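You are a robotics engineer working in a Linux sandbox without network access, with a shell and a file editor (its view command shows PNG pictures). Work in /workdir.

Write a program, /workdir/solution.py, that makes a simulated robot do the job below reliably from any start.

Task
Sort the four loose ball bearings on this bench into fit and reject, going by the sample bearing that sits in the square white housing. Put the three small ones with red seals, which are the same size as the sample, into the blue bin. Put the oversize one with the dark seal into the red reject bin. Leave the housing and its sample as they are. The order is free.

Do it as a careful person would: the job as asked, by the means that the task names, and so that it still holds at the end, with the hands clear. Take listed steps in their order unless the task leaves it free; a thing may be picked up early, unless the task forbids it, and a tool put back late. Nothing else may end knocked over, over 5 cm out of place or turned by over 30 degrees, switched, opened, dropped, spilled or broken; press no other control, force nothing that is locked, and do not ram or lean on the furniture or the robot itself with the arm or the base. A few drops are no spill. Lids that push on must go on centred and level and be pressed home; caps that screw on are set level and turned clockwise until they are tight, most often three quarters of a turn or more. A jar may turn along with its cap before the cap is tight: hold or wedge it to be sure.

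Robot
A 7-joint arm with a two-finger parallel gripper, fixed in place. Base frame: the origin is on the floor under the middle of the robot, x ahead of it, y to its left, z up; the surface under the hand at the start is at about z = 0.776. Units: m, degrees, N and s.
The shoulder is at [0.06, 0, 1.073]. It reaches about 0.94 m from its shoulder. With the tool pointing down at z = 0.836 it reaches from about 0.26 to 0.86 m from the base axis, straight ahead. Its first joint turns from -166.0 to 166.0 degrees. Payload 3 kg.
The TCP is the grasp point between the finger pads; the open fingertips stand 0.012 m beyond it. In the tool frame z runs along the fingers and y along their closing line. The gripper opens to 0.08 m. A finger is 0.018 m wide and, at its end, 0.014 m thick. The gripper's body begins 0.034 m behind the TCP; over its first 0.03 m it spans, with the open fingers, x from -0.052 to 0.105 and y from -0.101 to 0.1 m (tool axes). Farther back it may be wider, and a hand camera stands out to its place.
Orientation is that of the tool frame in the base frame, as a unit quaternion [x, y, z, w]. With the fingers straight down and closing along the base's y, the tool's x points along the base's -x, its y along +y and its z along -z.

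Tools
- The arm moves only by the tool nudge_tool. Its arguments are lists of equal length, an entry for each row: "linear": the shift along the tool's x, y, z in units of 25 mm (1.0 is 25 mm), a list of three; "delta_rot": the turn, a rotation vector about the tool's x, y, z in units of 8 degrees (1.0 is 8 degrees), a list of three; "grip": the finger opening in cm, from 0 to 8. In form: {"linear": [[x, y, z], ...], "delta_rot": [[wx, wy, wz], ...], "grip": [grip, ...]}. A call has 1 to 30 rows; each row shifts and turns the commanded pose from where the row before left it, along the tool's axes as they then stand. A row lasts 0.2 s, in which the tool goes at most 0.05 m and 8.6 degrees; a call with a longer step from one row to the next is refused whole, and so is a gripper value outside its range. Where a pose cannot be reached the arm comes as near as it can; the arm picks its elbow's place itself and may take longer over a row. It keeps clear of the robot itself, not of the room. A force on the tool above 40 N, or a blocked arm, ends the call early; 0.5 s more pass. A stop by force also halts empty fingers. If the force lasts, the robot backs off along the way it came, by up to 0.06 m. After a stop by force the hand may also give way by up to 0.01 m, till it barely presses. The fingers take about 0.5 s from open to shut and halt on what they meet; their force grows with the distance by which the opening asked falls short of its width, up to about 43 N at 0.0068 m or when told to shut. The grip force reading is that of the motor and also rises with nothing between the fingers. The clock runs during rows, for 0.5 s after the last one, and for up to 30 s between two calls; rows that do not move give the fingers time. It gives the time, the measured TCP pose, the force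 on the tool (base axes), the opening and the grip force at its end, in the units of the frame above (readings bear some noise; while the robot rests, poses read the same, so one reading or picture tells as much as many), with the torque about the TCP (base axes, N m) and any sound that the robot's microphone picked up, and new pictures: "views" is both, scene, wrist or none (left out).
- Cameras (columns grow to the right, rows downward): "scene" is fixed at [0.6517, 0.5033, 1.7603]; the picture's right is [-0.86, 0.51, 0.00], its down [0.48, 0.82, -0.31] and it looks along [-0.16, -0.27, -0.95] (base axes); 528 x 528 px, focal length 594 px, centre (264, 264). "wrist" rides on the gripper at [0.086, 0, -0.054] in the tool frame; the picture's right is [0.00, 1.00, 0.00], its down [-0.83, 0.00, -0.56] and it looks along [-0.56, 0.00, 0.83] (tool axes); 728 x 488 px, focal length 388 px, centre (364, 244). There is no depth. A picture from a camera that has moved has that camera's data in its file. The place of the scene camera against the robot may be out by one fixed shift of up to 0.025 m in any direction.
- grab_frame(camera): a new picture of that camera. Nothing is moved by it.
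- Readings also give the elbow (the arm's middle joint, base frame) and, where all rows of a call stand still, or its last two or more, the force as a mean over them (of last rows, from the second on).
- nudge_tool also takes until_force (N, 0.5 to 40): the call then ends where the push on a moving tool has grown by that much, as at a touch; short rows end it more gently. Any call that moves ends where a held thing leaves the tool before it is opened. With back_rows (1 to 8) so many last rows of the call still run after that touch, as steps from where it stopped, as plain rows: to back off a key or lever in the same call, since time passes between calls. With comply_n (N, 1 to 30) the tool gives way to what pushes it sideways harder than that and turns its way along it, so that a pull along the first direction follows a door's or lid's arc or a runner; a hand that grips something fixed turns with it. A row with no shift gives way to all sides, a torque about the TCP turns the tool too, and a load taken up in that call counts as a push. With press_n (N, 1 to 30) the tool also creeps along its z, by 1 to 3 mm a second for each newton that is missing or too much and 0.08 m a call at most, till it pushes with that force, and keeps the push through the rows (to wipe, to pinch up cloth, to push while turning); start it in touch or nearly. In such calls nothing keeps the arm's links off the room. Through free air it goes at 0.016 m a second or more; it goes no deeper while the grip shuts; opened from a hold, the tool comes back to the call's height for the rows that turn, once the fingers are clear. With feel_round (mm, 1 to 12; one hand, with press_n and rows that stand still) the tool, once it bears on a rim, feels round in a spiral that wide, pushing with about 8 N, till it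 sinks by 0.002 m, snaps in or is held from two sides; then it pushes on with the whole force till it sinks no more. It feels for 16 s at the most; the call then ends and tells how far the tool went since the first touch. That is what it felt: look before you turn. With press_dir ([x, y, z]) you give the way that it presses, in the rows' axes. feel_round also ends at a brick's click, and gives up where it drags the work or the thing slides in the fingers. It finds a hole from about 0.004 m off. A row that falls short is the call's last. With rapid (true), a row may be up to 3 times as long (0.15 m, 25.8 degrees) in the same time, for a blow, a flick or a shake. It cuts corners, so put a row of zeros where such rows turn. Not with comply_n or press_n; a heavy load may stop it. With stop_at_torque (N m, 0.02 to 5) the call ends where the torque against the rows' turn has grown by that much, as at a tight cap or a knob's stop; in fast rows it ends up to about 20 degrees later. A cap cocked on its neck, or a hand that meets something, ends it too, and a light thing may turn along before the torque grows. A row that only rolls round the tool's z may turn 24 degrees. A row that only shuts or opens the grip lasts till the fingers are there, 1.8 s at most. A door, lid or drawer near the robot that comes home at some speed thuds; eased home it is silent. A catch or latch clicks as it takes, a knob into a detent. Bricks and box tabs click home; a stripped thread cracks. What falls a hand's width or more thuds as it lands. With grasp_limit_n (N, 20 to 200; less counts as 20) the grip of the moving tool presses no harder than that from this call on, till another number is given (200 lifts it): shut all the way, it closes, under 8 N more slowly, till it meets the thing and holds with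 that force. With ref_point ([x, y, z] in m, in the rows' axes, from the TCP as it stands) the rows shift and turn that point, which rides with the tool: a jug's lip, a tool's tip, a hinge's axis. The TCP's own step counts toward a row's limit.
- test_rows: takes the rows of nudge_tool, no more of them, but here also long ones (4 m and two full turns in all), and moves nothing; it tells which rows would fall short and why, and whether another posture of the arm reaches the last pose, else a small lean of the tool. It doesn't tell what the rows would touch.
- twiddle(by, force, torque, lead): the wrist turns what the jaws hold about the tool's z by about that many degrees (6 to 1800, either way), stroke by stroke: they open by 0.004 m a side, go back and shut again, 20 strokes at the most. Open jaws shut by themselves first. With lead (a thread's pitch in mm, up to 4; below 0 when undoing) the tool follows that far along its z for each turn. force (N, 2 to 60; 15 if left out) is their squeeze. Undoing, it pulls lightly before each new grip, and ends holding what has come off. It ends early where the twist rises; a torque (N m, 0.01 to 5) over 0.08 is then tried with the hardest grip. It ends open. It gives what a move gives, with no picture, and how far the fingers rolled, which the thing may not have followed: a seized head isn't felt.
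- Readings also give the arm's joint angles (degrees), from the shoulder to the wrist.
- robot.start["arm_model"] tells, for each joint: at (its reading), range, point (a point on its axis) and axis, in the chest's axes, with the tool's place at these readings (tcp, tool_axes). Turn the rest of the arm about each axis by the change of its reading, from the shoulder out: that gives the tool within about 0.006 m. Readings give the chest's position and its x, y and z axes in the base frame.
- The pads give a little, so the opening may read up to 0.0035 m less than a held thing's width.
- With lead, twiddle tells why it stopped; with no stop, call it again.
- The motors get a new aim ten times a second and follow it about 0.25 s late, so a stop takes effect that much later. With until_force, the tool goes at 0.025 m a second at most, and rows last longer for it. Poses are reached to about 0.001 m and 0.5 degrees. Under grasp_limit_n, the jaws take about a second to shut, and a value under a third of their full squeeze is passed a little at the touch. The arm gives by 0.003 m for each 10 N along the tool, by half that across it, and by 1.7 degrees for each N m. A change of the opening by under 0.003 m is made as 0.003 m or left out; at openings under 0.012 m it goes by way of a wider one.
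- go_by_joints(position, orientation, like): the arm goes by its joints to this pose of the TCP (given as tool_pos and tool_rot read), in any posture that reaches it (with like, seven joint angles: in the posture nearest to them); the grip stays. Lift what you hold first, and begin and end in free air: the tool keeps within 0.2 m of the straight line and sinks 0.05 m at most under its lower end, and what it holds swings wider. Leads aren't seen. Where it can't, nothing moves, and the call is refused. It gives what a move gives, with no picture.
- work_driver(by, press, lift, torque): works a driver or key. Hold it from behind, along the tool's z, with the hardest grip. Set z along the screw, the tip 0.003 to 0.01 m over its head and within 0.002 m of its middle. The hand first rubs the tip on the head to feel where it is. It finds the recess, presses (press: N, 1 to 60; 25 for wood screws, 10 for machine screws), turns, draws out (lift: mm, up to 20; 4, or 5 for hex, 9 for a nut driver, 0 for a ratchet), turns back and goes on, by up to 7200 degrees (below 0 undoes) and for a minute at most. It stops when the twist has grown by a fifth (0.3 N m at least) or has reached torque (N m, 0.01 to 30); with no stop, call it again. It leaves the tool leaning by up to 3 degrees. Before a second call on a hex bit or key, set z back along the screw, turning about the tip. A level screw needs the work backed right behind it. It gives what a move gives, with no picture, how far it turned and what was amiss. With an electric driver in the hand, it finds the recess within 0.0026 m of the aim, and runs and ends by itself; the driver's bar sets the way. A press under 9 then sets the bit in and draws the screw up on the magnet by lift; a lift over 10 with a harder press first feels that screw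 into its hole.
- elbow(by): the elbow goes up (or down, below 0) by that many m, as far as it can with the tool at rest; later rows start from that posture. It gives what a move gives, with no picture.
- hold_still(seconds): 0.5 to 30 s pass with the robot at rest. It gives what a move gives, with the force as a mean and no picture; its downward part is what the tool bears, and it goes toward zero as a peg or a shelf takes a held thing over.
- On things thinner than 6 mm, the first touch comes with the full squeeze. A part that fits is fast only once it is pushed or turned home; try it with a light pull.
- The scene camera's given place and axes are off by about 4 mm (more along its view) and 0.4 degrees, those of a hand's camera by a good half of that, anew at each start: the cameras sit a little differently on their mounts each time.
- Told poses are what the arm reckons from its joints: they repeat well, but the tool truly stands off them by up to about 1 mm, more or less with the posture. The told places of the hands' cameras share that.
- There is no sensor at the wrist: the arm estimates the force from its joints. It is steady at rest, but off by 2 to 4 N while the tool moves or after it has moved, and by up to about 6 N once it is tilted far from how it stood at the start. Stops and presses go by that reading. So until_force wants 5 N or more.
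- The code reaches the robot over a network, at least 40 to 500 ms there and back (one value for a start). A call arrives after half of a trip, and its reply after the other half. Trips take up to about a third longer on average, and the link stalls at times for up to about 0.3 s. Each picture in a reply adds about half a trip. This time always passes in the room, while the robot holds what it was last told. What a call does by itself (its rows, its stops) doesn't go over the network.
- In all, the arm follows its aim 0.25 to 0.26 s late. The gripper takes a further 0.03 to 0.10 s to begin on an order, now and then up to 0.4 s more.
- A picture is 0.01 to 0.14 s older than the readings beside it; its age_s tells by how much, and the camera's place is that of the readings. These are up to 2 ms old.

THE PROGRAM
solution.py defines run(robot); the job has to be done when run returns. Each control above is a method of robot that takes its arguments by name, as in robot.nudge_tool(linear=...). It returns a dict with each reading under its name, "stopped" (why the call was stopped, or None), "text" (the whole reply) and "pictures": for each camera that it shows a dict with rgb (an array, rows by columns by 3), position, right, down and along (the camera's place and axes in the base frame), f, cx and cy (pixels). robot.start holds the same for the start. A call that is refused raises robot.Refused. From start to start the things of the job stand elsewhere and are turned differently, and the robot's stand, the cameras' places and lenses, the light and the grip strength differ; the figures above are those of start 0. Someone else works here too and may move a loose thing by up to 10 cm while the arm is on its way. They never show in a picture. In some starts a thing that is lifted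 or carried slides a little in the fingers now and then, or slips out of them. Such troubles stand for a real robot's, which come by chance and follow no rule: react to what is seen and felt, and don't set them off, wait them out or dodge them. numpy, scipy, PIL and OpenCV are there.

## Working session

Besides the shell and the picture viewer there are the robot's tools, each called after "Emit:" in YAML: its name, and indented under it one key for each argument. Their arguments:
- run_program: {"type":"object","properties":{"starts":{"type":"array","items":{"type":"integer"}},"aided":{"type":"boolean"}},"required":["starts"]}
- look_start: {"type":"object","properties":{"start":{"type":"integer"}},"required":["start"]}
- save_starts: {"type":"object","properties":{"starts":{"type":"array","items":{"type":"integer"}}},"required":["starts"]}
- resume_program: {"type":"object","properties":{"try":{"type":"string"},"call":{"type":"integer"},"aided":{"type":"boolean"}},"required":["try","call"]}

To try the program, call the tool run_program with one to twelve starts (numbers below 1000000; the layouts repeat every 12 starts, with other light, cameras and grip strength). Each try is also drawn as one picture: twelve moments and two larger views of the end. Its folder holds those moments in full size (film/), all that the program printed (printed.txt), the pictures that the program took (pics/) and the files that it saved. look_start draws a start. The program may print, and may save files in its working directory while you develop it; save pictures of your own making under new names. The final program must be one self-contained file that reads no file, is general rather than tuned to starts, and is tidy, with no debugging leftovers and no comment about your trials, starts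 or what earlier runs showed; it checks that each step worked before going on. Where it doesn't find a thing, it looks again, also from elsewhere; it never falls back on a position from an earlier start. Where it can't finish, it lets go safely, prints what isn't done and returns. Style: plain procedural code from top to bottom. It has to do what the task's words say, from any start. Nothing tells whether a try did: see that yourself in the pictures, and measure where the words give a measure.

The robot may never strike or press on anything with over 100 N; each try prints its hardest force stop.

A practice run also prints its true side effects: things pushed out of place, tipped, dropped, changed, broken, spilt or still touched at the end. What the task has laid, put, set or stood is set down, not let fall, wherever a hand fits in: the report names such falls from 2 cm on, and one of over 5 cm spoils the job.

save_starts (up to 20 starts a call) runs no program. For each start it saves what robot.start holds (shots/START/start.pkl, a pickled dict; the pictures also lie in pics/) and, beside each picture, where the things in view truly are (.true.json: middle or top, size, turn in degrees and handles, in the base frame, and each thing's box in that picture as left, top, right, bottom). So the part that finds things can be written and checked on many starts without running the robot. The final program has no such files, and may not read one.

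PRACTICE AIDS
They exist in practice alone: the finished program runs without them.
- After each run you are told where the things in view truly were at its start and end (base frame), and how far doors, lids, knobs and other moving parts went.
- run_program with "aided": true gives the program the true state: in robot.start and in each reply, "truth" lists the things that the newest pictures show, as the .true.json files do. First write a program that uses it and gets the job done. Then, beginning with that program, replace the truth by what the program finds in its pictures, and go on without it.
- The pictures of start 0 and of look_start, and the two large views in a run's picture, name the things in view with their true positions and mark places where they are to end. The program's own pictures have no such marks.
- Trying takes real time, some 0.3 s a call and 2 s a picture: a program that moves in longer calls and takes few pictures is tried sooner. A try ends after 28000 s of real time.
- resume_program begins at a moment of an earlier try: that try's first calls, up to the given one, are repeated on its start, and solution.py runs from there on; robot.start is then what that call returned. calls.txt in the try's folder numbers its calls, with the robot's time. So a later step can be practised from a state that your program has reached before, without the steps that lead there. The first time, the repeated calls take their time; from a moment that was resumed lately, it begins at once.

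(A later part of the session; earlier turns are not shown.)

Emit:
run_program:
  starts: [12,13,14,15,16,17,18,19,20,21,22,23]

```text
start 12: the program ran to its end; ended at 151 s after 61 calls; force stops 0; side effects: none; picture: runs/011_start12/film.png
truly, at the start (base frame, m): small ball bearing middle [0.692, 0.186, 0.783], turned -5.0 degrees; parts bin middle [0.407, 0.274, 0.81], turned -89.0 degrees; large ball bearing middle [0.779, 0.362, 0.784], turned -32.0 degrees; reject bin middle [0.494, 0.055, 0.806], turned -17.0 degrees; small ball bearing middle [0.718, 0.457, 0.783], turned 158.0 degrees; small ball bearing middle [0.685, 0.386, 0.783], turned -173.0 degrees; second bench front tapping arm housing middle [0.609, -0.042, 1.095], turned to 0.0 degrees (shut -110.0, open 110.0)
truly, at the end (base frame, m): small ball bearing middle [0.38, 0.261, 0.786], turned -26.0 degrees; parts bin middle [0.407, 0.274, 0.81], turned -89.0 degrees; large ball bearing middle [0.496, 0.075, 0.787], turned -21.0 degrees; reject bin middle [0.494, 0.055, 0.806], turned -17.0 degrees; small ball bearing middle [0.434, 0.319, 0.786], turned 167.0 degrees; small ball bearing middle [0.446, 0.261, 0.786], turned -132.0 degrees; second bench front tapping arm housing middle [0.609, -0.042, 1.095], turned to 0.0 degrees (shut -110.0, open 110.0); second bench rear tapping arm power switch middle [0.514, 0.549, 1.19], turned to 0.0 degrees (shut 0.0, open 90.0)
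truly, parts that move: second bench front tapping arm housing turns from -110 (shut) to 110 (open) degrees: 0 at the start, 0 to 0 on the way, 0 at the end; second bench rear tapping arm power switch turns from 0 (shut) to 90 (open) degrees: 0 at the start, 0 to 0 on the way, 0 at the end; second bench rear tapping arm housing turns from -110 (shut) to 110 (open) degrees: 0 at the start, 0 to 0 on the way, 0 at the end; first housing bearing slides from 0 (shut) to 12 (open) mm: 0 at the start, 0 to 0 on the way, 0 at the end
Done: 3 of 3 small in the blue bin.
Done: 1 of 1 large in the red bin.

start 13: the program ran to its end; ended at 374 s after 86 calls; force stops 0; side effects: none; picture: runs/011_start13/film.png
truly, at the start (base frame, m): small ball bearing middle [0.382, -0.482, 0.783], turned -160.0 degrees; parts bin middle [0.296, -0.262, 0.81], turned 28.0 degrees; large ball bearing middle [0.585, -0.574, 0.784], turned -32.0 degrees; reject bin middle [0.067, -0.583, 0.806], turned 27.0 degrees; small ball bearing middle [0.702, -0.425, 0.783], turned 178.0 degrees; small ball bearing middle [0.486, -0.413, 0.783], turned -58.0 degrees; second bench front tapping arm power switch middle [0.034, -0.6, 1.19], turned to 0.0 degrees (shut 0.0, open 90.0); second bench front tapping arm housing middle [0.189, -0.602, 1.095], turned to 0.0 degrees (shut -110.0, open 110.0)
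truly, at the end (base frame, m): small ball bearing middle [0.282, -0.302, 0.786], turned -89.0 degrees; parts bin middle [0.296, -0.262, 0.81], turned 28.0 degrees; large ball bearing middle [0.087, -0.593, 0.787], turned 91.0 degrees; reject bin middle [0.068, -0.582, 0.806], turned 28.0 degrees; small ball bearing middle [0.341, -0.284, 0.786], turned -83.0 degrees; small ball bearing middle [0.265, -0.23, 0.786], turned 12.0 degrees; second bench front tapping arm elbow middle [0.48, -0.613, 1.24], turned to -0.0 degrees (shut -77.0, open 223.0); second bench front tapping arm housing middle [0.189, -0.602, 1.095], turned to 0.0 degrees (shut -110.0, open 110.0); second bench rear tapping arm power switch middle [0.539, -0.116, 1.19], turned to 0.0 degrees (shut 0.0, open 90.0); second bench front tapping arm gas spring rod middle [0.451, -0.712, 1.285], turned to -0.0 degrees (shut -80.0, open 80.0); second bench front tapping arm power switch middle [0.034, -0.6, 1.19], turned to 0.0 degrees (shut 0.0, open 90.0)
truly, parts that move: second bench front tapping arm power switch turns from 0 (shut) to 90 (open) degrees: 0 at the start, 0 to 0 on the way, 0 at the end; second bench front tapping arm housing turns from -110 (shut) to 110 (open) degrees: 0 at the start, 0 to 0 on the way, 0 at the end; second bench front tapping arm elbow turns from -77 (shut) to 223 (open) degrees: -0 at the start, -0 to -0 on the way, -0 at the end; second bench rear tapping arm power switch turns from 0 (shut) to 90 (open) degrees: 0 at the start, 0 to 0 on the way, 0 at the end; second bench front tapping arm gas spring rod turns from -80 (shut) to 80 (open) degrees: -0 at the start, -0 to -0 on the way, -0 at the end; first housing bearing slides from 0 (shut) to 12 (open) mm: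 0 at the start, 0 to 0 on the way, 0 at the end; second bench rear tapping arm housing turns from -110 (shut) to 110 (open) degrees: 0 at the start, 0 to 0 on the way, 0 at the end; second bench right drawer slides from 0 (shut) to 380 (open) mm: 0 at the start, 0 to 0 on the way, 0 at the end
Done: 3 of 3 small in the blue bin.
Done: 1 of 1 large in the red bin.

start 14: the program ran to its end; ended at 336 s after 110 calls; force stops 0; side effects: none; picture: runs/011_start14/film.png
truly, at the start (base frame, m): small ball bearing middle [0.528, 0.551, 0.783], turned 84.0 degrees; parts bin middle [0.292, 0.353, 0.81], turned -153.0 degrees; large ball bearing middle [0.591, 0.66, 0.784], turned -88.0 degrees; reject bin middle [0.568, 0.233, 0.806], turned 167.0 degrees; small ball bearing middle [0.507, 0.771, 0.783], turned -158.0 degrees; small ball bearing middle [0.476, 0.62, 0.783], turned 174.0 degrees; second bench rear tapping arm power switch middle [0.152, 0.645, 1.19], turned to 0.0 degrees (shut 0.0, open 90.0); second bench front tapping arm housing middle [0.637, 0.295, 1.095], turned to 0.0 degrees (shut -110.0, open 110.0); first housing bearing middle [0.262, 0.587, 0.805], slid to 0.0 (shut 0.0, open 0.012); bearing housing middle [0.262, 0.587, 0.788], turned 45.0 degrees; second bench front tapping arm elbow middle [0.648, 0.586, 1.24], turned to -0.0 degrees (shut -77.0, open 223.0); second bench front tapping arm power switch middle [0.635, 0.14, 1.19], turned to 0.0 degrees (shut 0.0, open 90.0); second bench rear tapping arm housing middle [0.189, 0.796, 1.095], turned to 0.0 degrees (shut -110.0, open 110.0)
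truly, at the end (base frame, m): small ball bearing middle [0.291, 0.321, 0.786], turned 83.0 degrees; parts bin middle [0.292, 0.353, 0.81], turned -153.0 degrees; large ball bearing middle [0.568, 0.245, 0.787], turned -137.0 degrees; reject bin middle [0.568, 0.233, 0.806], turned 167.0 degrees; small ball bearing middle [0.345, 0.348, 0.786], turned -142.0 degrees; small ball bearing middle [0.26, 0.382, 0.786], turned -166.0 degrees; second bench front tapping arm elbow middle [0.648, 0.586, 1.24], turned to -0.0 degrees (shut -77.0, open 223.0); second bench front tapping arm housing middle [0.637, 0.295, 1.095], turned to 0.0 degrees (shut -110.0, open 110.0); second bench front tapping arm gas spring rod middle [0.747, 0.557, 1.285], turned to -0.0 degrees (shut -80.0, open 80.0); second bench front tapping arm power switch middle [0.635, 0.14, 1.19], turned to 0.0 degrees (shut 0.0, open 90.0)
truly, parts that move: second bench rear tapping arm power switch turns from 0 (shut) to 90 (open) degrees: 0 at the start, 0 to 0 on the way, 0 at the end; second bench front tapping arm housing turns from -110 (shut) to 110 (open) degrees: 0 at the start, 0 to 0 on the way, 0 at the end; first housing bearing slides from 0 (shut) to 12 (open) mm: 0 at the start, 0 to 0 on the way, 0 at the end; second bench front tapping arm elbow turns from -77 (shut) to 223 (open) degrees: -0 at the start, -0 to -0 on the way, -0 at the end; second bench front tapping arm power switch turns from 0 (shut) to 90 (open) degrees: 0 at the start, 0 to 0 on the way, 0 at the end; second bench rear tapping arm housing turns from -110 (shut) to 110 (open) degrees: 0 at the start, 0 to 0 on the way, 0 at the end; second bench front tapping arm gas spring rod turns from -80 (shut) to 80 (open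) degrees: -0 at the start, -0 to -0 on the way, -0 at the end; second bench right drawer slides from 0 (shut) to 380 (open) mm: 0 at the start, 0 to 0 on the way, 0 at the end
Done: 3 of 3 small in the blue bin.
Done: 1 of 1 large in the red bin.

start 15: the program ran to its end; ended at 197 s after 71 calls; force stops 0; side effects: none; picture: runs/011_start15/film.png
truly, at the start (base frame, m): small ball bearing middle [0.327, 0.62, 0.783], turned -34.0 degrees; parts bin middle [0.111, 0.436, 0.81], turned -18.0 degrees; large ball bearing middle [0.375, 0.715, 0.784], turned 2.0 degrees; reject bin middle [0.278, 0.223, 0.806], turned 135.0 degrees; small ball bearing middle [0.331, 0.833, 0.783], turned -14.0 degrees; small ball bearing middle [0.274, 0.68, 0.783], turned 167.0 degrees; second bench front tapping arm housing middle [0.461, 0.33, 1.095], turned to 0.0 degrees (shut -110.0, open 110.0); second bench front tapping arm elbow middle [0.472, 0.622, 1.24], turned to -0.0 degrees (shut -77.0, open 223.0); second bench front tapping arm gas spring rod middle [0.57, 0.592, 1.285], turned to -0.0 degrees (shut -80.0, open 80.0); second bench rear tapping arm power switch middle [-0.025, 0.681, 1.19], turned to 0.0 degrees (shut 0.0, open 90.0); second bench front tapping arm power switch middle [0.458, 0.175, 1.19], turned to 0.0 degrees (shut 0.0, open 90.0); shop rag middle [0.494, 0.532, 0.788], its own corners [[0.47, 0.605, 0.793], [0.56, 0.576, 0.777], [0.483, 0.479, 0.777], [0.427, 0.492, 0.777]], 36% lying open; second bench rear tapping arm housing middle [0.012, 0.831, 1.095], turned to 0.0 degrees (shut -110.0, open 110.0)
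truly, at the end (base frame, m): small ball bearing middle [0.104, 0.469, 0.786], turned -47.0 degrees; parts bin middle [0.111, 0.436, 0.81], turned -18.0 degrees; large ball bearing middle [0.261, 0.213, 0.787], turned -10.0 degrees; reject bin middle [0.278, 0.223, 0.806], turned 135.0 degrees; small ball bearing middle [0.164, 0.461, 0.786], turned -97.0 degrees; small ball bearing middle [0.11, 0.393, 0.786], turned 137.0 degrees; second bench front tapping arm elbow middle [0.472, 0.622, 1.24], turned to -0.0 degrees (shut -77.0, open 223.0); second bench front tapping arm housing middle [0.461, 0.33, 1.095], turned to 0.0 degrees (shut -110.0, open 110.0); second bench front tapping arm gas spring rod middle [0.57, 0.592, 1.285], turned to -0.0 degrees (shut -80.0, open 80.0); second bench front tapping arm power switch middle [0.458, 0.175, 1.19], turned to 0.0 degrees (shut 0.0, open 90.0)
truly, parts that move: second bench front tapping arm housing turns from -110 (shut) to 110 (open) degrees: 0 at the start, 0 to 0 on the way, 0 at the end; second bench front tapping arm elbow turns from -77 (shut) to 223 (open) degrees: -0 at the start, -0 to -0 on the way, -0 at the end; second bench front tapping arm gas spring rod turns from -80 (shut) to 80 (open) degrees: -0 at the start, -0 to -0 on the way, -0 at the end; second bench rear tapping arm power switch turns from 0 (shut) to 90 (open) degrees: 0 at the start, 0 to 0 on the way, 0 at the end; second bench front tapping arm power switch turns from 0 (shut) to 90 (open) degrees: 0 at the start, 0 to 0 on the way, 0 at the end; second bench rear tapping arm housing turns from -110 (shut) to 110 (open) degrees: 0 at the start, 0 to 0 on the way, 0 at the end; first housing bearing slides from 0 (shut) to 12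 (open) mm: 0 at the start, 0 to 0 on the way, 0 at the end; second bench right drawer slides from 0 (shut) to 380 (open) mm: 0 at the start, 0 to 0 on the way, 0 at the end
Done: 3 of 3 small in the blue bin.
Done: 1 of 1 large in the red bin.

start 16: the program ran to its end; ended at 156 s after 62 calls; force stops 0; side effects: none; picture: runs/011_start16/film.png
truly, at the start (base frame, m): small ball bearing middle [0.471, 0.493, 0.783], turned 176.0 degrees; parts bin middle [0.328, 0.293, 0.81], turned 129.0 degrees; large ball bearing middle [0.521, 0.587, 0.784], turned -177.0 degrees; reject bin middle [0.574, 0.194, 0.806], turned -154.0 degrees; small ball bearing middle [0.437, 0.703, 0.783], turned -26.0 degrees; small ball bearing middle [0.402, 0.629, 0.783], turned 24.0 degrees; second bench front tapping arm power switch middle [0.6, 0.104, 1.19], turned to 0.0 degrees (shut 0.0, open 90.0); second bench front tapping arm housing middle [0.602, 0.259, 1.095], turned to 0.0 degrees (shut -110.0, open 110.0)
truly, at the end (base frame, m): small ball bearing middle [0.308, 0.277, 0.786], turned 145.0 degrees; parts bin middle [0.328, 0.293, 0.81], turned 129.0 degrees; large ball bearing middle [0.555, 0.208, 0.787], turned -154.0 degrees; reject bin middle [0.571, 0.192, 0.806], turned -154.0 degrees; small ball bearing middle [0.377, 0.295, 0.786], turned 33.0 degrees; small ball bearing middle [0.341, 0.343, 0.786], turned -35.0 degrees; second bench front tapping arm elbow middle [0.613, 0.551, 1.24], turned to -0.0 degrees (shut -77.0, open 223.0); second bench front tapping arm housing middle [0.602, 0.259, 1.095], turned to 0.0 degrees (shut -110.0, open 110.0); second bench front tapping arm gas spring rod middle [0.712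, 0.522, 1.285], turned to -0.0 degrees (shut -80.0, open 80.0); second bench front tapping arm power switch middle [0.6, 0.104, 1.19], turned to 0.0 degrees (shut 0.0, open 90.0)
truly, parts that move: second bench front tapping arm power switch turns from 0 (shut) to 90 (open) degrees: 0 at the start, 0 to 0 on the way, 0 at the end; second bench front tapping arm housing turns from -110 (shut) to 110 (open) degrees: 0 at the start, 0 to 0 on the way, 0 at the end; second bench front tapping arm elbow turns from -77 (shut) to 223 (open) degrees: -0 at the start, -0 to -0 on the way, -0 at the end; second bench front tapping arm gas spring rod turns from -80 (shut) to 80 (open) degrees: -0 at the start, -0 to -0 on the way, -0 at the end; first housing bearing slides from 0 (shut) to 12 (open) mm: 0 at the start, 0 to 0 on the way, 0 at the end; second bench rear tapping arm housing turns from -110 (shut) to 110 (open) degrees: 0 at the start, 0 to 0 on the way, 0 at the end
Done: 3 of 3 small in the blue bin.
Done: 1 of 1 large in the red bin.

start 17: the program ran to its end; ended at 176 s after 63 calls; force stops 0; side effects: none; picture: runs/011_start17/film.png
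truly, at the start (base frame, m): small ball bearing middle [0.499, 0.479, 0.783], turned 70.0 degrees; parts bin middle [0.313, 0.334, 0.81], turned -158.0 degrees; large ball bearing middle [0.578, 0.619, 0.784], turned -140.0 degrees; reject bin middle [0.453, 0.124, 0.806], turned 4.0 degrees; small ball bearing middle [0.407, 0.689, 0.783], turned 163.0 degrees; small ball bearing middle [0.441, 0.537, 0.783], turned 60.0 degrees; first housing bearing middle [0.226, 0.551, 0.805], slid to 0.0 (shut 0.0, open 0.012); bearing housing middle [0.226, 0.551, 0.788], turned 45.0 degrees; second bench rear tapping arm housing middle [0.154, 0.761, 1.095], turned to 0.0 degrees (shut -110.0, open 110.0); second bench front tapping arm housing middle [0.602, 0.259, 1.095], turned to 0.0 degrees (shut -110.0, open 110.0)
truly, at the end (base frame, m): small ball bearing middle [0.315, 0.291, 0.786], turned 71.0 degrees; parts bin middle [0.313, 0.334, 0.81], turned -158.0 degrees; large ball bearing middle [0.454, 0.11, 0.787], turned -162.0 degrees; reject bin middle [0.453, 0.124, 0.806], turned 4.0 degrees; small ball bearing middle [0.344, 0.376, 0.786], turned 94.0 degrees; small ball bearing middle [0.28, 0.368, 0.786], turned 70.0 degrees; second bench front tapping arm elbow middle [0.613, 0.551, 1.24], turned to -0.0 degrees (shut -77.0, open 223.0); second bench front tapping arm housing middle [0.602, 0.259, 1.095], turned to 0.0 degrees (shut -110.0, open 110.0); second bench front tapping arm power switch middle [0.6, 0.104, 1.19], turned to 0.0 degrees (shut 0.0, open 90.0)
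truly, parts that move: first housing bearing slides from 0 (shut) to 12 (open) mm: 0 at the start, 0 to 0 on the way, 0 at the end; second bench rear tapping arm housing turns from -110 (shut) to 110 (open) degrees: 0 at the start, 0 to 0 on the way, 0 at the end; second bench front tapping arm housing turns from -110 (shut) to 110 (open) degrees: 0 at the start, 0 to 0 on the way, 0 at the end; second bench front tapping arm elbow turns from -77 (shut) to 223 (open) degrees: -0 at the start, -0 to -0 on the way, -0 at the end; second bench front tapping arm power switch turns from 0 (shut) to 90 (open) degrees: 0 at the start, 0 to 0 on the way, 0 at the end; second bench right drawer slides from 0 (shut) to 380 (open) mm: 0 at the start, 0 to 0 on the way, 0 at the end; second bench left drawer slides from 0 (shut) to 380 (open) mm: 0 at the start, 0 to 0 on the way, 0 at the end; second bench right door latch turns from 0 (shut) to 90 (open) degrees: 0 at the start, 0 to 0 on the way, 0 at the end
Done: 3 of 3 small in the blue bin.
Done: 1 of 1 large in the red bin.

start 18: the program ran to its end; ended at 206 s after 70 calls; force stops 0; side effects: none; picture: runs/011_start18/film.png
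truly, at the start (base frame, m): small ball bearing middle [0.528, 0.494, 0.783], turned 65.0 degrees; parts bin middle [0.385, 0.338, 0.81], turned -141.0 degrees; large ball bearing middle [0.552, 0.614, 0.784], turned 86.0 degrees; reject bin middle [0.544, 0.153, 0.806], turned 147.0 degrees; small ball bearing middle [0.431, 0.699, 0.783], turned 78.0 degrees; small ball bearing middle [0.428, 0.528, 0.783], turned -51.0 degrees; second bench front tapping arm power switch middle [0.635, 0.069, 1.19], turned to 0.0 degrees (shut 0.0, open 90.0); second bench front tapping arm housing middle [0.637, 0.224, 1.095], turned to 0.0 degrees (shut -110.0, open 110.0)
truly, at the end (base frame, m): small ball bearing middle [0.389, 0.303, 0.786], turned 73.0 degrees; parts bin middle [0.385, 0.338, 0.81], turned -141.0 degrees; large ball bearing middle [0.534, 0.139, 0.787], turned 56.0 degrees; reject bin middle [0.544, 0.153, 0.806], turned 147.0 degrees; small ball bearing middle [0.403, 0.385, 0.786], turned 130.0 degrees; small ball bearing middle [0.346, 0.36, 0.786], turned -21.0 degrees; second bench front tapping arm elbow middle [0.648, 0.516, 1.24], turned to -0.0 degrees (shut -77.0, open 223.0); second bench front tapping arm housing middle [0.637, 0.224, 1.095], turned to 0.0 degrees (shut -110.0, open 110.0); second bench front tapping arm gas spring rod middle [0.747, 0.486, 1.285], turned to -0.0 degrees (shut -80.0, open 80.0); second bench front tapping arm power switch middle [0.635, 0.069, 1.19], turned to 0.0 degrees (shut 0.0, open 90.0)
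truly, parts that move: second bench front tapping arm power switch turns from 0 (shut) to 90 (open) degrees: 0 at the start, 0 to 0 on the way, 0 at the end; second bench front tapping arm housing turns from -110 (shut) to 110 (open) degrees: 0 at the start, 0 to 0 on the way, 0 at the end; second bench front tapping arm elbow turns from -77 (shut) to 223 (open) degrees: -0 at the start, -0 to -0 on the way, -0 at the end; second bench front tapping arm gas spring rod turns from -80 (shut) to 80 (open) degrees: -0 at the start, -0 to -0 on the way, -0 at the end; first housing bearing slides from 0 (shut) to 12 (open) mm: 0 at the start, 0 to 0 on the way, 0 at the end; second bench rear tapping arm housing turns from -110 (shut) to 110 (open) degrees: 0 at the start, 0 to 0 on the way, 0 at the end
Done: 3 of 3 small in the blue bin.
Done: 1 of 1 large in the red bin.

start 19: the program ran to its end; ended at 192 s after 70 calls; force stops 0; side effects: none; picture: runs/011_start19/film.png
truly, at the start (base frame, m): small ball bearing middle [0.484, 0.462, 0.783], turned -117.0 degrees; parts bin middle [0.315, 0.302, 0.81], turned 160.0 degrees; large ball bearing middle [0.507, 0.647, 0.784], turned 110.0 degrees; reject bin middle [0.473, 0.114, 0.806], turned -126.0 degrees; small ball bearing middle [0.346, 0.691, 0.783], turned 105.0 degrees; small ball bearing middle [0.404, 0.575, 0.783], turned -2.0 degrees; second bench front tapping arm power switch middle [0.6, 0.104, 1.19], turned to 0.0 degrees (shut 0.0, open 90.0); second bench front tapping arm housing middle [0.602, 0.259, 1.095], turned to 0.0 degrees (shut -110.0, open 110.0)
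truly, at the end (base frame, m): small ball bearing middle [0.304, 0.278, 0.786], turned -129.0 degrees; parts bin middle [0.315, 0.302, 0.81], turned 160.0 degrees; large ball bearing middle [0.483, 0.104, 0.787], turned 135.0 degrees; reject bin middle [0.473, 0.114, 0.806], turned -126.0 degrees; small ball bearing middle [0.301, 0.349, 0.786], turned 105.0 degrees; small ball bearing middle [0.357, 0.329, 0.786], turned 108.0 degrees; second bench front tapping arm elbow middle [0.613, 0.551, 1.24], turned to -0.0 degrees (shut -77.0, open 223.0); second bench front tapping arm housing middle [0.602, 0.259, 1.095], turned to 0.0 degrees (shut -110.0, open 110.0); second bench rear tapping arm power switch middle [0.116, 0.61, 1.19], turned to 0.0 degrees (shut 0.0, open 90.0); second bench front tapping arm power switch middle [0.6, 0.104, 1.19], turned to 0.0 degrees (shut 0.0, open 90.0)
truly, parts that move: second bench front tapping arm power switch turns from 0 (shut) to 90 (open) degrees: 0 at the start, 0 to 0 on the way, 0 at the end; second bench front tapping arm housing turns from -110 (shut) to 110 (open) degrees: 0 at the start, 0 to 0 on the way, 0 at the end; second bench front tapping arm elbow turns from -77 (shut) to 223 (open) degrees: -0 at the start, -0 to -0 on the way, -0 at the end; second bench rear tapping arm power switch turns from 0 (shut) to 90 (open) degrees: 0 at the start, 0 to 0 on the way, 0 at the end; first housing bearing slides from 0 (shut) to 12 (open) mm: 0 at the start, 0 to 0 on the way, 0 at the end; second bench rear tapping arm housing turns from -110 (shut) to 110 (open) degrees: 0 at the start, 0 to 0 on the way, 0 at the end
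Done: 3 of 3 small in the blue bin.
Done: 1 of 1 large in the red bin.

start 20: the program ran to its end; ended at 201 s after 70 calls; force stops 0; side effects: none; picture: runs/011_start20/film.png
truly, at the start (base frame, m): small ball bearing middle [0.483, 0.44, 0.783], turned -37.0 degrees; parts bin middle [0.263, 0.353, 0.81], turned 101.0 degrees; large ball bearing middle [0.546, 0.652, 0.784], turned 77.0 degrees; reject bin middle [0.414, 0.152, 0.806], turned -160.0 degrees; small ball bearing middle [0.334, 0.69, 0.783], turned -49.0 degrees; small ball bearing middle [0.393, 0.595, 0.783], turned -95.0 degrees; second bench rear tapping arm power switch middle [0.116, 0.61, 1.19], turned to 0.0 degrees (shut 0.0, open 90.0); second bench rear tapping arm housing middle [0.154, 0.761, 1.095], turned to 0.0 degrees (shut -110.0, open 110.0); first housing bearing middle [0.226, 0.551, 0.805], slid to 0.0 (shut 0.0, open 0.012); bearing housing middle [0.226, 0.551, 0.788], turned 45.0 degrees
truly, at the end (base frame, m): small ball bearing middle [0.305, 0.331, 0.786], turned 21.0 degrees; parts bin middle [0.263, 0.353, 0.81], turned 101.0 degrees; large ball bearing middle [0.409, 0.163, 0.787], turned 136.0 degrees; reject bin middle [0.414, 0.152, 0.806], turned -160.0 degrees; small ball bearing middle [0.297, 0.395, 0.786], turned -91.0 degrees; small ball bearing middle [0.217, 0.377, 0.786], turned -70.0 degrees; second bench front tapping arm elbow middle [0.613, 0.551, 1.24], turned to -0.0 degrees (shut -77.0, open 223.0); second bench front tapping arm housing middle [0.602, 0.259, 1.095], turned to 0.0 degrees (shut -110.0, open 110.0); second bench rear tapping arm power switch middle [0.116, 0.61, 1.19], turned to 0.0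 degrees (shut 0.0, open 90.0); second bench front tapping arm power switch middle [0.6, 0.104, 1.19], turned to 0.0 degrees (shut 0.0, open 90.0)
truly, parts that move: second bench rear tapping arm power switch turns from 0 (shut) to 90 (open) degrees: 0 at the start, 0 to 0 on the way, 0 at the end; second bench rear tapping arm housing turns from -110 (shut) to 110 (open) degrees: 0 at the start, 0 to 0 on the way, 0 at the end; first housing bearing slides from 0 (shut) to 12 (open) mm: 0 at the start, 0 to 0 on the way, 0 at the end; second bench front tapping arm elbow turns from -77 (shut) to 223 (open) degrees: -0 at the start, -0 to -0 on the way, -0 at the end; second bench front tapping arm housing turns from -110 (shut) to 110 (open) degrees: 0 at the start, 0 to 0 on the way, 0 at the end; second bench front tapping arm power switch turns from 0 (shut) to 90 (open) degrees: 0 at the start, 0 to 0 on the way, 0 at the end
Done: 3 of 3 small in the blue bin.
Done: 1 of 1 large in the red bin.

start 21: the program ran to its end; ended at 202 s after 71 calls; force stops 0; side effects: none; picture: runs/011_start21/film.png
truly, at the start (base frame, m): small ball bearing middle [0.634, -0.005, 0.783], turned 32.0 degrees; parts bin middle [0.413, -0.009, 0.81], turned -93.0 degrees; large ball bearing middle [0.82, 0.07, 0.784], turned 120.0 degrees; reject bin middle [0.467, -0.202, 0.806], turned 52.0 degrees; small ball bearing middle [0.772, 0.261, 0.783], turned 117.0 degrees; small ball bearing middle [0.697, 0.183, 0.783], turned 171.0 degrees; second bench rear tapping arm power switch middle [0.514, 0.349, 1.19], turned to 0.0 degrees (shut 0.0, open 90.0); first housing bearing middle [0.55, 0.23, 0.805], slid to 0.0 (shut 0.0, open 0.012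); bearing housing middle [0.55, 0.23, 0.788], turned 0.0 degrees; second bench front tapping arm housing middle [0.609, -0.242, 1.095], turned to 0.0 degrees (shut -110.0, open 110.0); second bench rear tapping arm housing middle [0.646, 0.429, 1.095], turned to 0.0 degrees (shut -110.0, open 110.0)
truly, at the end (base frame, m): small ball bearing middle [0.387, -0.006, 0.786], turned -29.0 degrees; parts bin middle [0.413, -0.009, 0.81], turned -93.0 degrees; large ball bearing middle [0.455, -0.196, 0.787], turned 59.0 degrees; reject bin middle [0.467, -0.202, 0.806], turned 52.0 degrees; small ball bearing middle [0.442, 0.033, 0.786], turned 136.0 degrees; small ball bearing middle [0.453, -0.041, 0.786], turned 117.0 degrees; second bench front tapping arm elbow middle [0.823, -0.044, 1.24], turned to -0.0 degrees (shut -77.0, open 223.0); second bench front tapping arm housing middle [0.609, -0.242, 1.095], turned to 0.0 degrees (shut -110.0, open 110.0); second bench front tapping arm gas spring rod middle [0.872, -0.134, 1.285], turned to -0.0 degrees (shut -80.0, open 80.0); second bench front tapping arm power switch middle [0.498, -0.35, 1.19], turned to 0.0 degrees (shut 0.0, open 90.0)
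truly, parts that move: second bench rear tapping arm power switch turns from 0 (shut) to 90 (open) degrees: 0 at the start, 0 to 0 on the way, 0 at the end; first housing bearing slides from 0 (shut) to 12 (open) mm: 0 at the start, 0 to 0 on the way, 0 at the end; second bench front tapping arm housing turns from -110 (shut) to 110 (open) degrees: 0 at the start, 0 to 0 on the way, 0 at the end; second bench rear tapping arm housing turns from -110 (shut) to 110 (open) degrees: 0 at the start, 0 to 0 on the way, 0 at the end; second bench front tapping arm elbow turns from -77 (shut) to 223 (open) degrees: -0 at the start, -0 to -0 on the way, -0 at the end; second bench front tapping arm gas spring rod turns from -80 (shut) to 80 (open) degrees: -0 at the start, -0 to -0 on the way, -0 at the end; second bench front tapping arm power switch turns from 0 (shut) to 90 (open) degrees: 0 at the start, 0 to 0 on the way, 0 at the end; second bench right drawer slides from 0 (shut) to 380 (open) mm: 0 at the start, 0 to 0 on the way, 0 at the end
Done: 3 of 3 small in the blue bin.
Done: 1 of 1 large in the red bin.

start 22: the program ran to its end; ended at 199 s after 70 calls; force stops 0; side effects: none; picture: runs/011_start22/film.png
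truly, at the start (base frame, m): small ball bearing middle [0.521, 0.407, 0.783], turned 150.0 degrees; parts bin middle [0.306, 0.269, 0.81], turned -124.0 degrees; large ball bearing middle [0.571, 0.543, 0.784], turned 79.0 degrees; reject bin middle [0.569, 0.15, 0.806], turned 136.0 degrees; small ball bearing middle [0.553, 0.684, 0.783], turned -4.0 degrees; small ball bearing middle [0.448, 0.52, 0.783], turned -86.0 degrees; second bench front tapping arm housing middle [0.638, 0.224, 1.095], turned to 0.0 degrees (shut -110.0, open 110.0); second bench front tapping arm power switch middle [0.635, 0.069, 1.19], turned to 0.0 degrees (shut 0.0, open 90.0); second bench front tapping arm elbow middle [0.648, 0.515, 1.24], turned to -0.0 degrees (shut -77.0, open 223.0); second bench front tapping arm gas spring rod middle [0.747, 0.486, 1.285], turned to -0.0 degrees (shut -80.0, open 80.0); shop rag middle [0.671, 0.426, 0.788], its own corners [[0.647, 0.499, 0.793], [0.737, 0.47, 0.777], [0.66, 0.373, 0.777], [0.604, 0.386, 0.777]], 36% lying open
truly, at the end (base frame, m): small ball bearing middle [0.331, 0.252, 0.786], turned -176.0 degrees; parts bin middle [0.306, 0.269, 0.81], turned -124.0 degrees; large ball bearing middle [0.573, 0.162, 0.787], turned 76.0 degrees; reject bin middle [0.569, 0.15, 0.806], turned 136.0 degrees; small ball bearing middle [0.255, 0.268, 0.786], turned 38.0 degrees; small ball bearing middle [0.292, 0.312, 0.786], turned -105.0 degrees; second bench front tapping arm elbow middle [0.648, 0.515, 1.24], turned to -0.0 degrees (shut -77.0, open 223.0); second bench front tapping arm housing middle [0.638, 0.224, 1.095], turned to 0.0 degrees (shut -110.0, open 110.0); second bench rear tapping arm power switch middle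 [0.152, 0.575, 1.19], turned to 0.0 degrees (shut 0.0, open 90.0); second bench front tapping arm gas spring rod middle [0.747, 0.486, 1.285], turned to -0.0 degrees (shut -80.0, open 80.0); second bench front tapping arm power switch middle [0.635, 0.069, 1.19], turned to 0.0 degrees (shut 0.0, open 90.0)
truly, parts that move: second bench front tapping arm housing turns from -110 (shut) to 110 (open) degrees: 0 at the start, 0 to 0 on the way, 0 at the end; second bench front tapping arm power switch turns from 0 (shut) to 90 (open) degrees: 0 at the start, 0 to 0 on the way, 0 at the end; second bench front tapping arm elbow turns from -77 (shut) to 223 (open) degrees: -0 at the start, -0 to -0 on the way, -0 at the end; second bench front tapping arm gas spring rod turns from -80 (shut) to 80 (open) degrees: -0 at the start, -0 to -0 on the way, -0 at the end; second bench rear tapping arm power switch turns from 0 (shut) to 90 (open) degrees: 0 at the start, 0 to 0 on the way, 0 at the end; first housing bearing slides from 0 (shut) to 12 (open) mm: 0 at the start, 0 to 0 on the way, 0 at the end; second bench right drawer slides from 0 (shut) to 380 (open) mm: 0 at the start, 0 to 0 on the way, 0 at the end; second bench rear tapping arm housing turns from -110 (shut) to 110 (open) degrees: 0 at the start, 0 to 0 on the way, 0 at the end
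Done: 3 of 3 small in the blue bin.
Done: 1 of 1 large in the red bin.

start 23: the program ran to its end; ended at 153 s after 61 calls; force stops 0; side effects: none; picture: runs/011_start23/film.png
truly, at the start (base frame, m): small ball bearing middle [0.711, 0.05, 0.783], turned -32.0 degrees; parts bin middle [0.485, 0.075, 0.81], turned 106.0 degrees; large ball bearing middle [0.801, 0.074, 0.784], turned 91.0 degrees; reject bin middle [0.627, -0.198, 0.806], turned 177.0 degrees; small ball bearing middle [0.86, 0.23, 0.783], turned -52.0 degrees; small ball bearing middle [0.775, 0.19, 0.783], turned 44.0 degrees; second bench front tapping arm housing middle [0.659, -0.242, 1.095], turned to 0.0 degrees (shut -110.0, open 110.0); second bench front tapping arm power switch middle [0.548, -0.35, 1.19], turned to 0.0 degrees (shut 0.0, open 90.0); second bench front tapping arm elbow middle [0.873, -0.044, 1.24], turned to -0.0 degrees (shut -77.0, open 223.0)
truly, at the end (base frame, m): small ball bearing middle [0.507, 0.098, 0.786], turned -83.0 degrees; parts bin middle [0.485, 0.075, 0.81], turned 106.0 degrees; large ball bearing middle [0.627, -0.209, 0.787], turned 85.0 degrees; reject bin middle [0.627, -0.198, 0.806], turned 177.0 degrees; small ball bearing middle [0.535, 0.037, 0.786], turned 25.0 degrees; small ball bearing middle [0.464, 0.052, 0.786], turned 114.0 degrees; second bench front tapping arm elbow middle [0.873, -0.044, 1.24], turned to -0.0 degrees (shut -77.0, open 223.0); second bench front tapping arm housing middle [0.659, -0.242, 1.095], turned to 0.0 degrees (shut -110.0, open 110.0); second bench rear tapping arm power switch middle [0.564, 0.349, 1.19], turned to 0.0 degrees (shut 0.0, open 90.0); second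 bench front tapping arm gas spring rod middle [0.922, -0.134, 1.285], turned to -0.0 degrees (shut -80.0, open 80.0); second bench front tapping arm power switch middle [0.548, -0.35, 1.19], turned to 0.0 degrees (shut 0.0, open 90.0)
truly, parts that move: second bench front tapping arm housing turns from -110 (shut) to 110 (open) degrees: 0 at the start, 0 to 0 on the way, 0 at the end; second bench front tapping arm power switch turns from 0 (shut) to 90 (open) degrees: 0 at the start, 0 to 0 on the way, 0 at the end; second bench front tapping arm elbow turns from -77 (shut) to 223 (open) degrees: -0 at the start, -0 to -0 on the way, -0 at the end; second bench front tapping arm gas spring rod turns from -80 (shut) to 80 (open) degrees: -0 at the start, -0 to -0 on the way, -0 at the end; second bench rear tapping arm power switch turns from 0 (shut) to 90 (open) degrees: 0 at the start, 0 to 0 on the way, 0 at the end; first housing bearing slides from 0 (shut) to 12 (open) mm: 0 at the start, 0 to 0 on the way, 0 at the end; second bench rear tapping arm housing turns from -110 (shut) to 110 (open) degrees: 0 at the start, 0 to 0 on the way, 0 at the end
Done: 3 of 3 small in the blue bin.
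Done: 1 of 1 large in the red bin.
```

```bash
cd /workdir/dev; python3 rep.py $(ls ../runs | tail -1 | cut -c1-3)
```

```text
011_start12 picks 4 slips 0 empty 0 total [14, 11, 14, 7] falls [9, 12, 8, 11] looks 00000
     14   bin [ 5.4  0.2 -1.9] [1. 0.]
011_start13 picks 6 slips 2 empty 0 total [14, 18, 14, 46, 50, 66] falls [8, 10, 8, 27] looks 0000000
     25   posture 67 47 [-55.  -7.   1.  98.  -2. 104. -10.] [-57.  -7.   2.  98.  -2. 104. -10.]
     32   posture 61 50 [-24.  -8. -27.  98.  -5. 104.  -7.] [-26.  -8. -26.  98.  -5. 104.  -7.]
011_start14 picks 9 slips 3 empty 1 total [11, 9, 9, 23, 23, 14, 36, 13, 12] falls [8, 8, 15, 11, 7] looks 0000000000
     7   STOP t38.0 stopped in row 3: the force on the tool changed by as much as was asked; th [0.2926, 0.3222, 0.8054] [-1.5, 1.4, 0.0]
011_start15 picks 5 slips 0 empty 1 total [7, 7, 9, 22, 28] falls [6, 8, 15, 10] looks 000000
011_start16 picks 4 slips 0 empty 0 total [8, 12, 36, 13] falls [7, 8, 24, 7] looks 00000
011_start17 picks 4 slips 0 empty 0 total [15, 7, 14, 27] falls [9, 8, 7, 12] looks 00000
011_start18 picks 5 slips 0 empty 1 total [6, 11, 9, 14, 15] falls [8, 8, 7, 14] looks 000000
011_start19 picks 5 slips 0 empty 1 total [9, 11, 13, 14, 20] falls [7, 7, 12, 12] looks 000000
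     36   bin [-2.5 -1.8 -2.6] [0.94 0.  ]
011_start20 picks 5 slips 0 empty 1 total [10, 9, 12, 9, 17] falls [7, 8, 8, 10] looks 000000
     20   bin [-2.3  5.5 -1.9] [0.91 0.  ]
011_start21 picks 5 slips 0 empty 1 total [12, 15, 32, 17, 22] falls [7, 10, 7, 16] looks 000000
011_start22 picks 5 slips 0 empty 1 total [12, 11, 18, 23, 15] falls [7, 10, 15, 7] looks 000000
     7   STOP t37.2 stopped in row 3: the force on the tool changed by as much as was asked; th [0.3291, 0.2541, 0.805] [-0.8, 0.6, 0.5]
     8   lowered [ 0.3 -0.6  3.2  0.1 -0.  -0. ] 0.0445
011_start23 picks 4 slips 0 empty 0 total [8, 9, 21, 17] falls [7, 6, 18, 8] looks 00000
```

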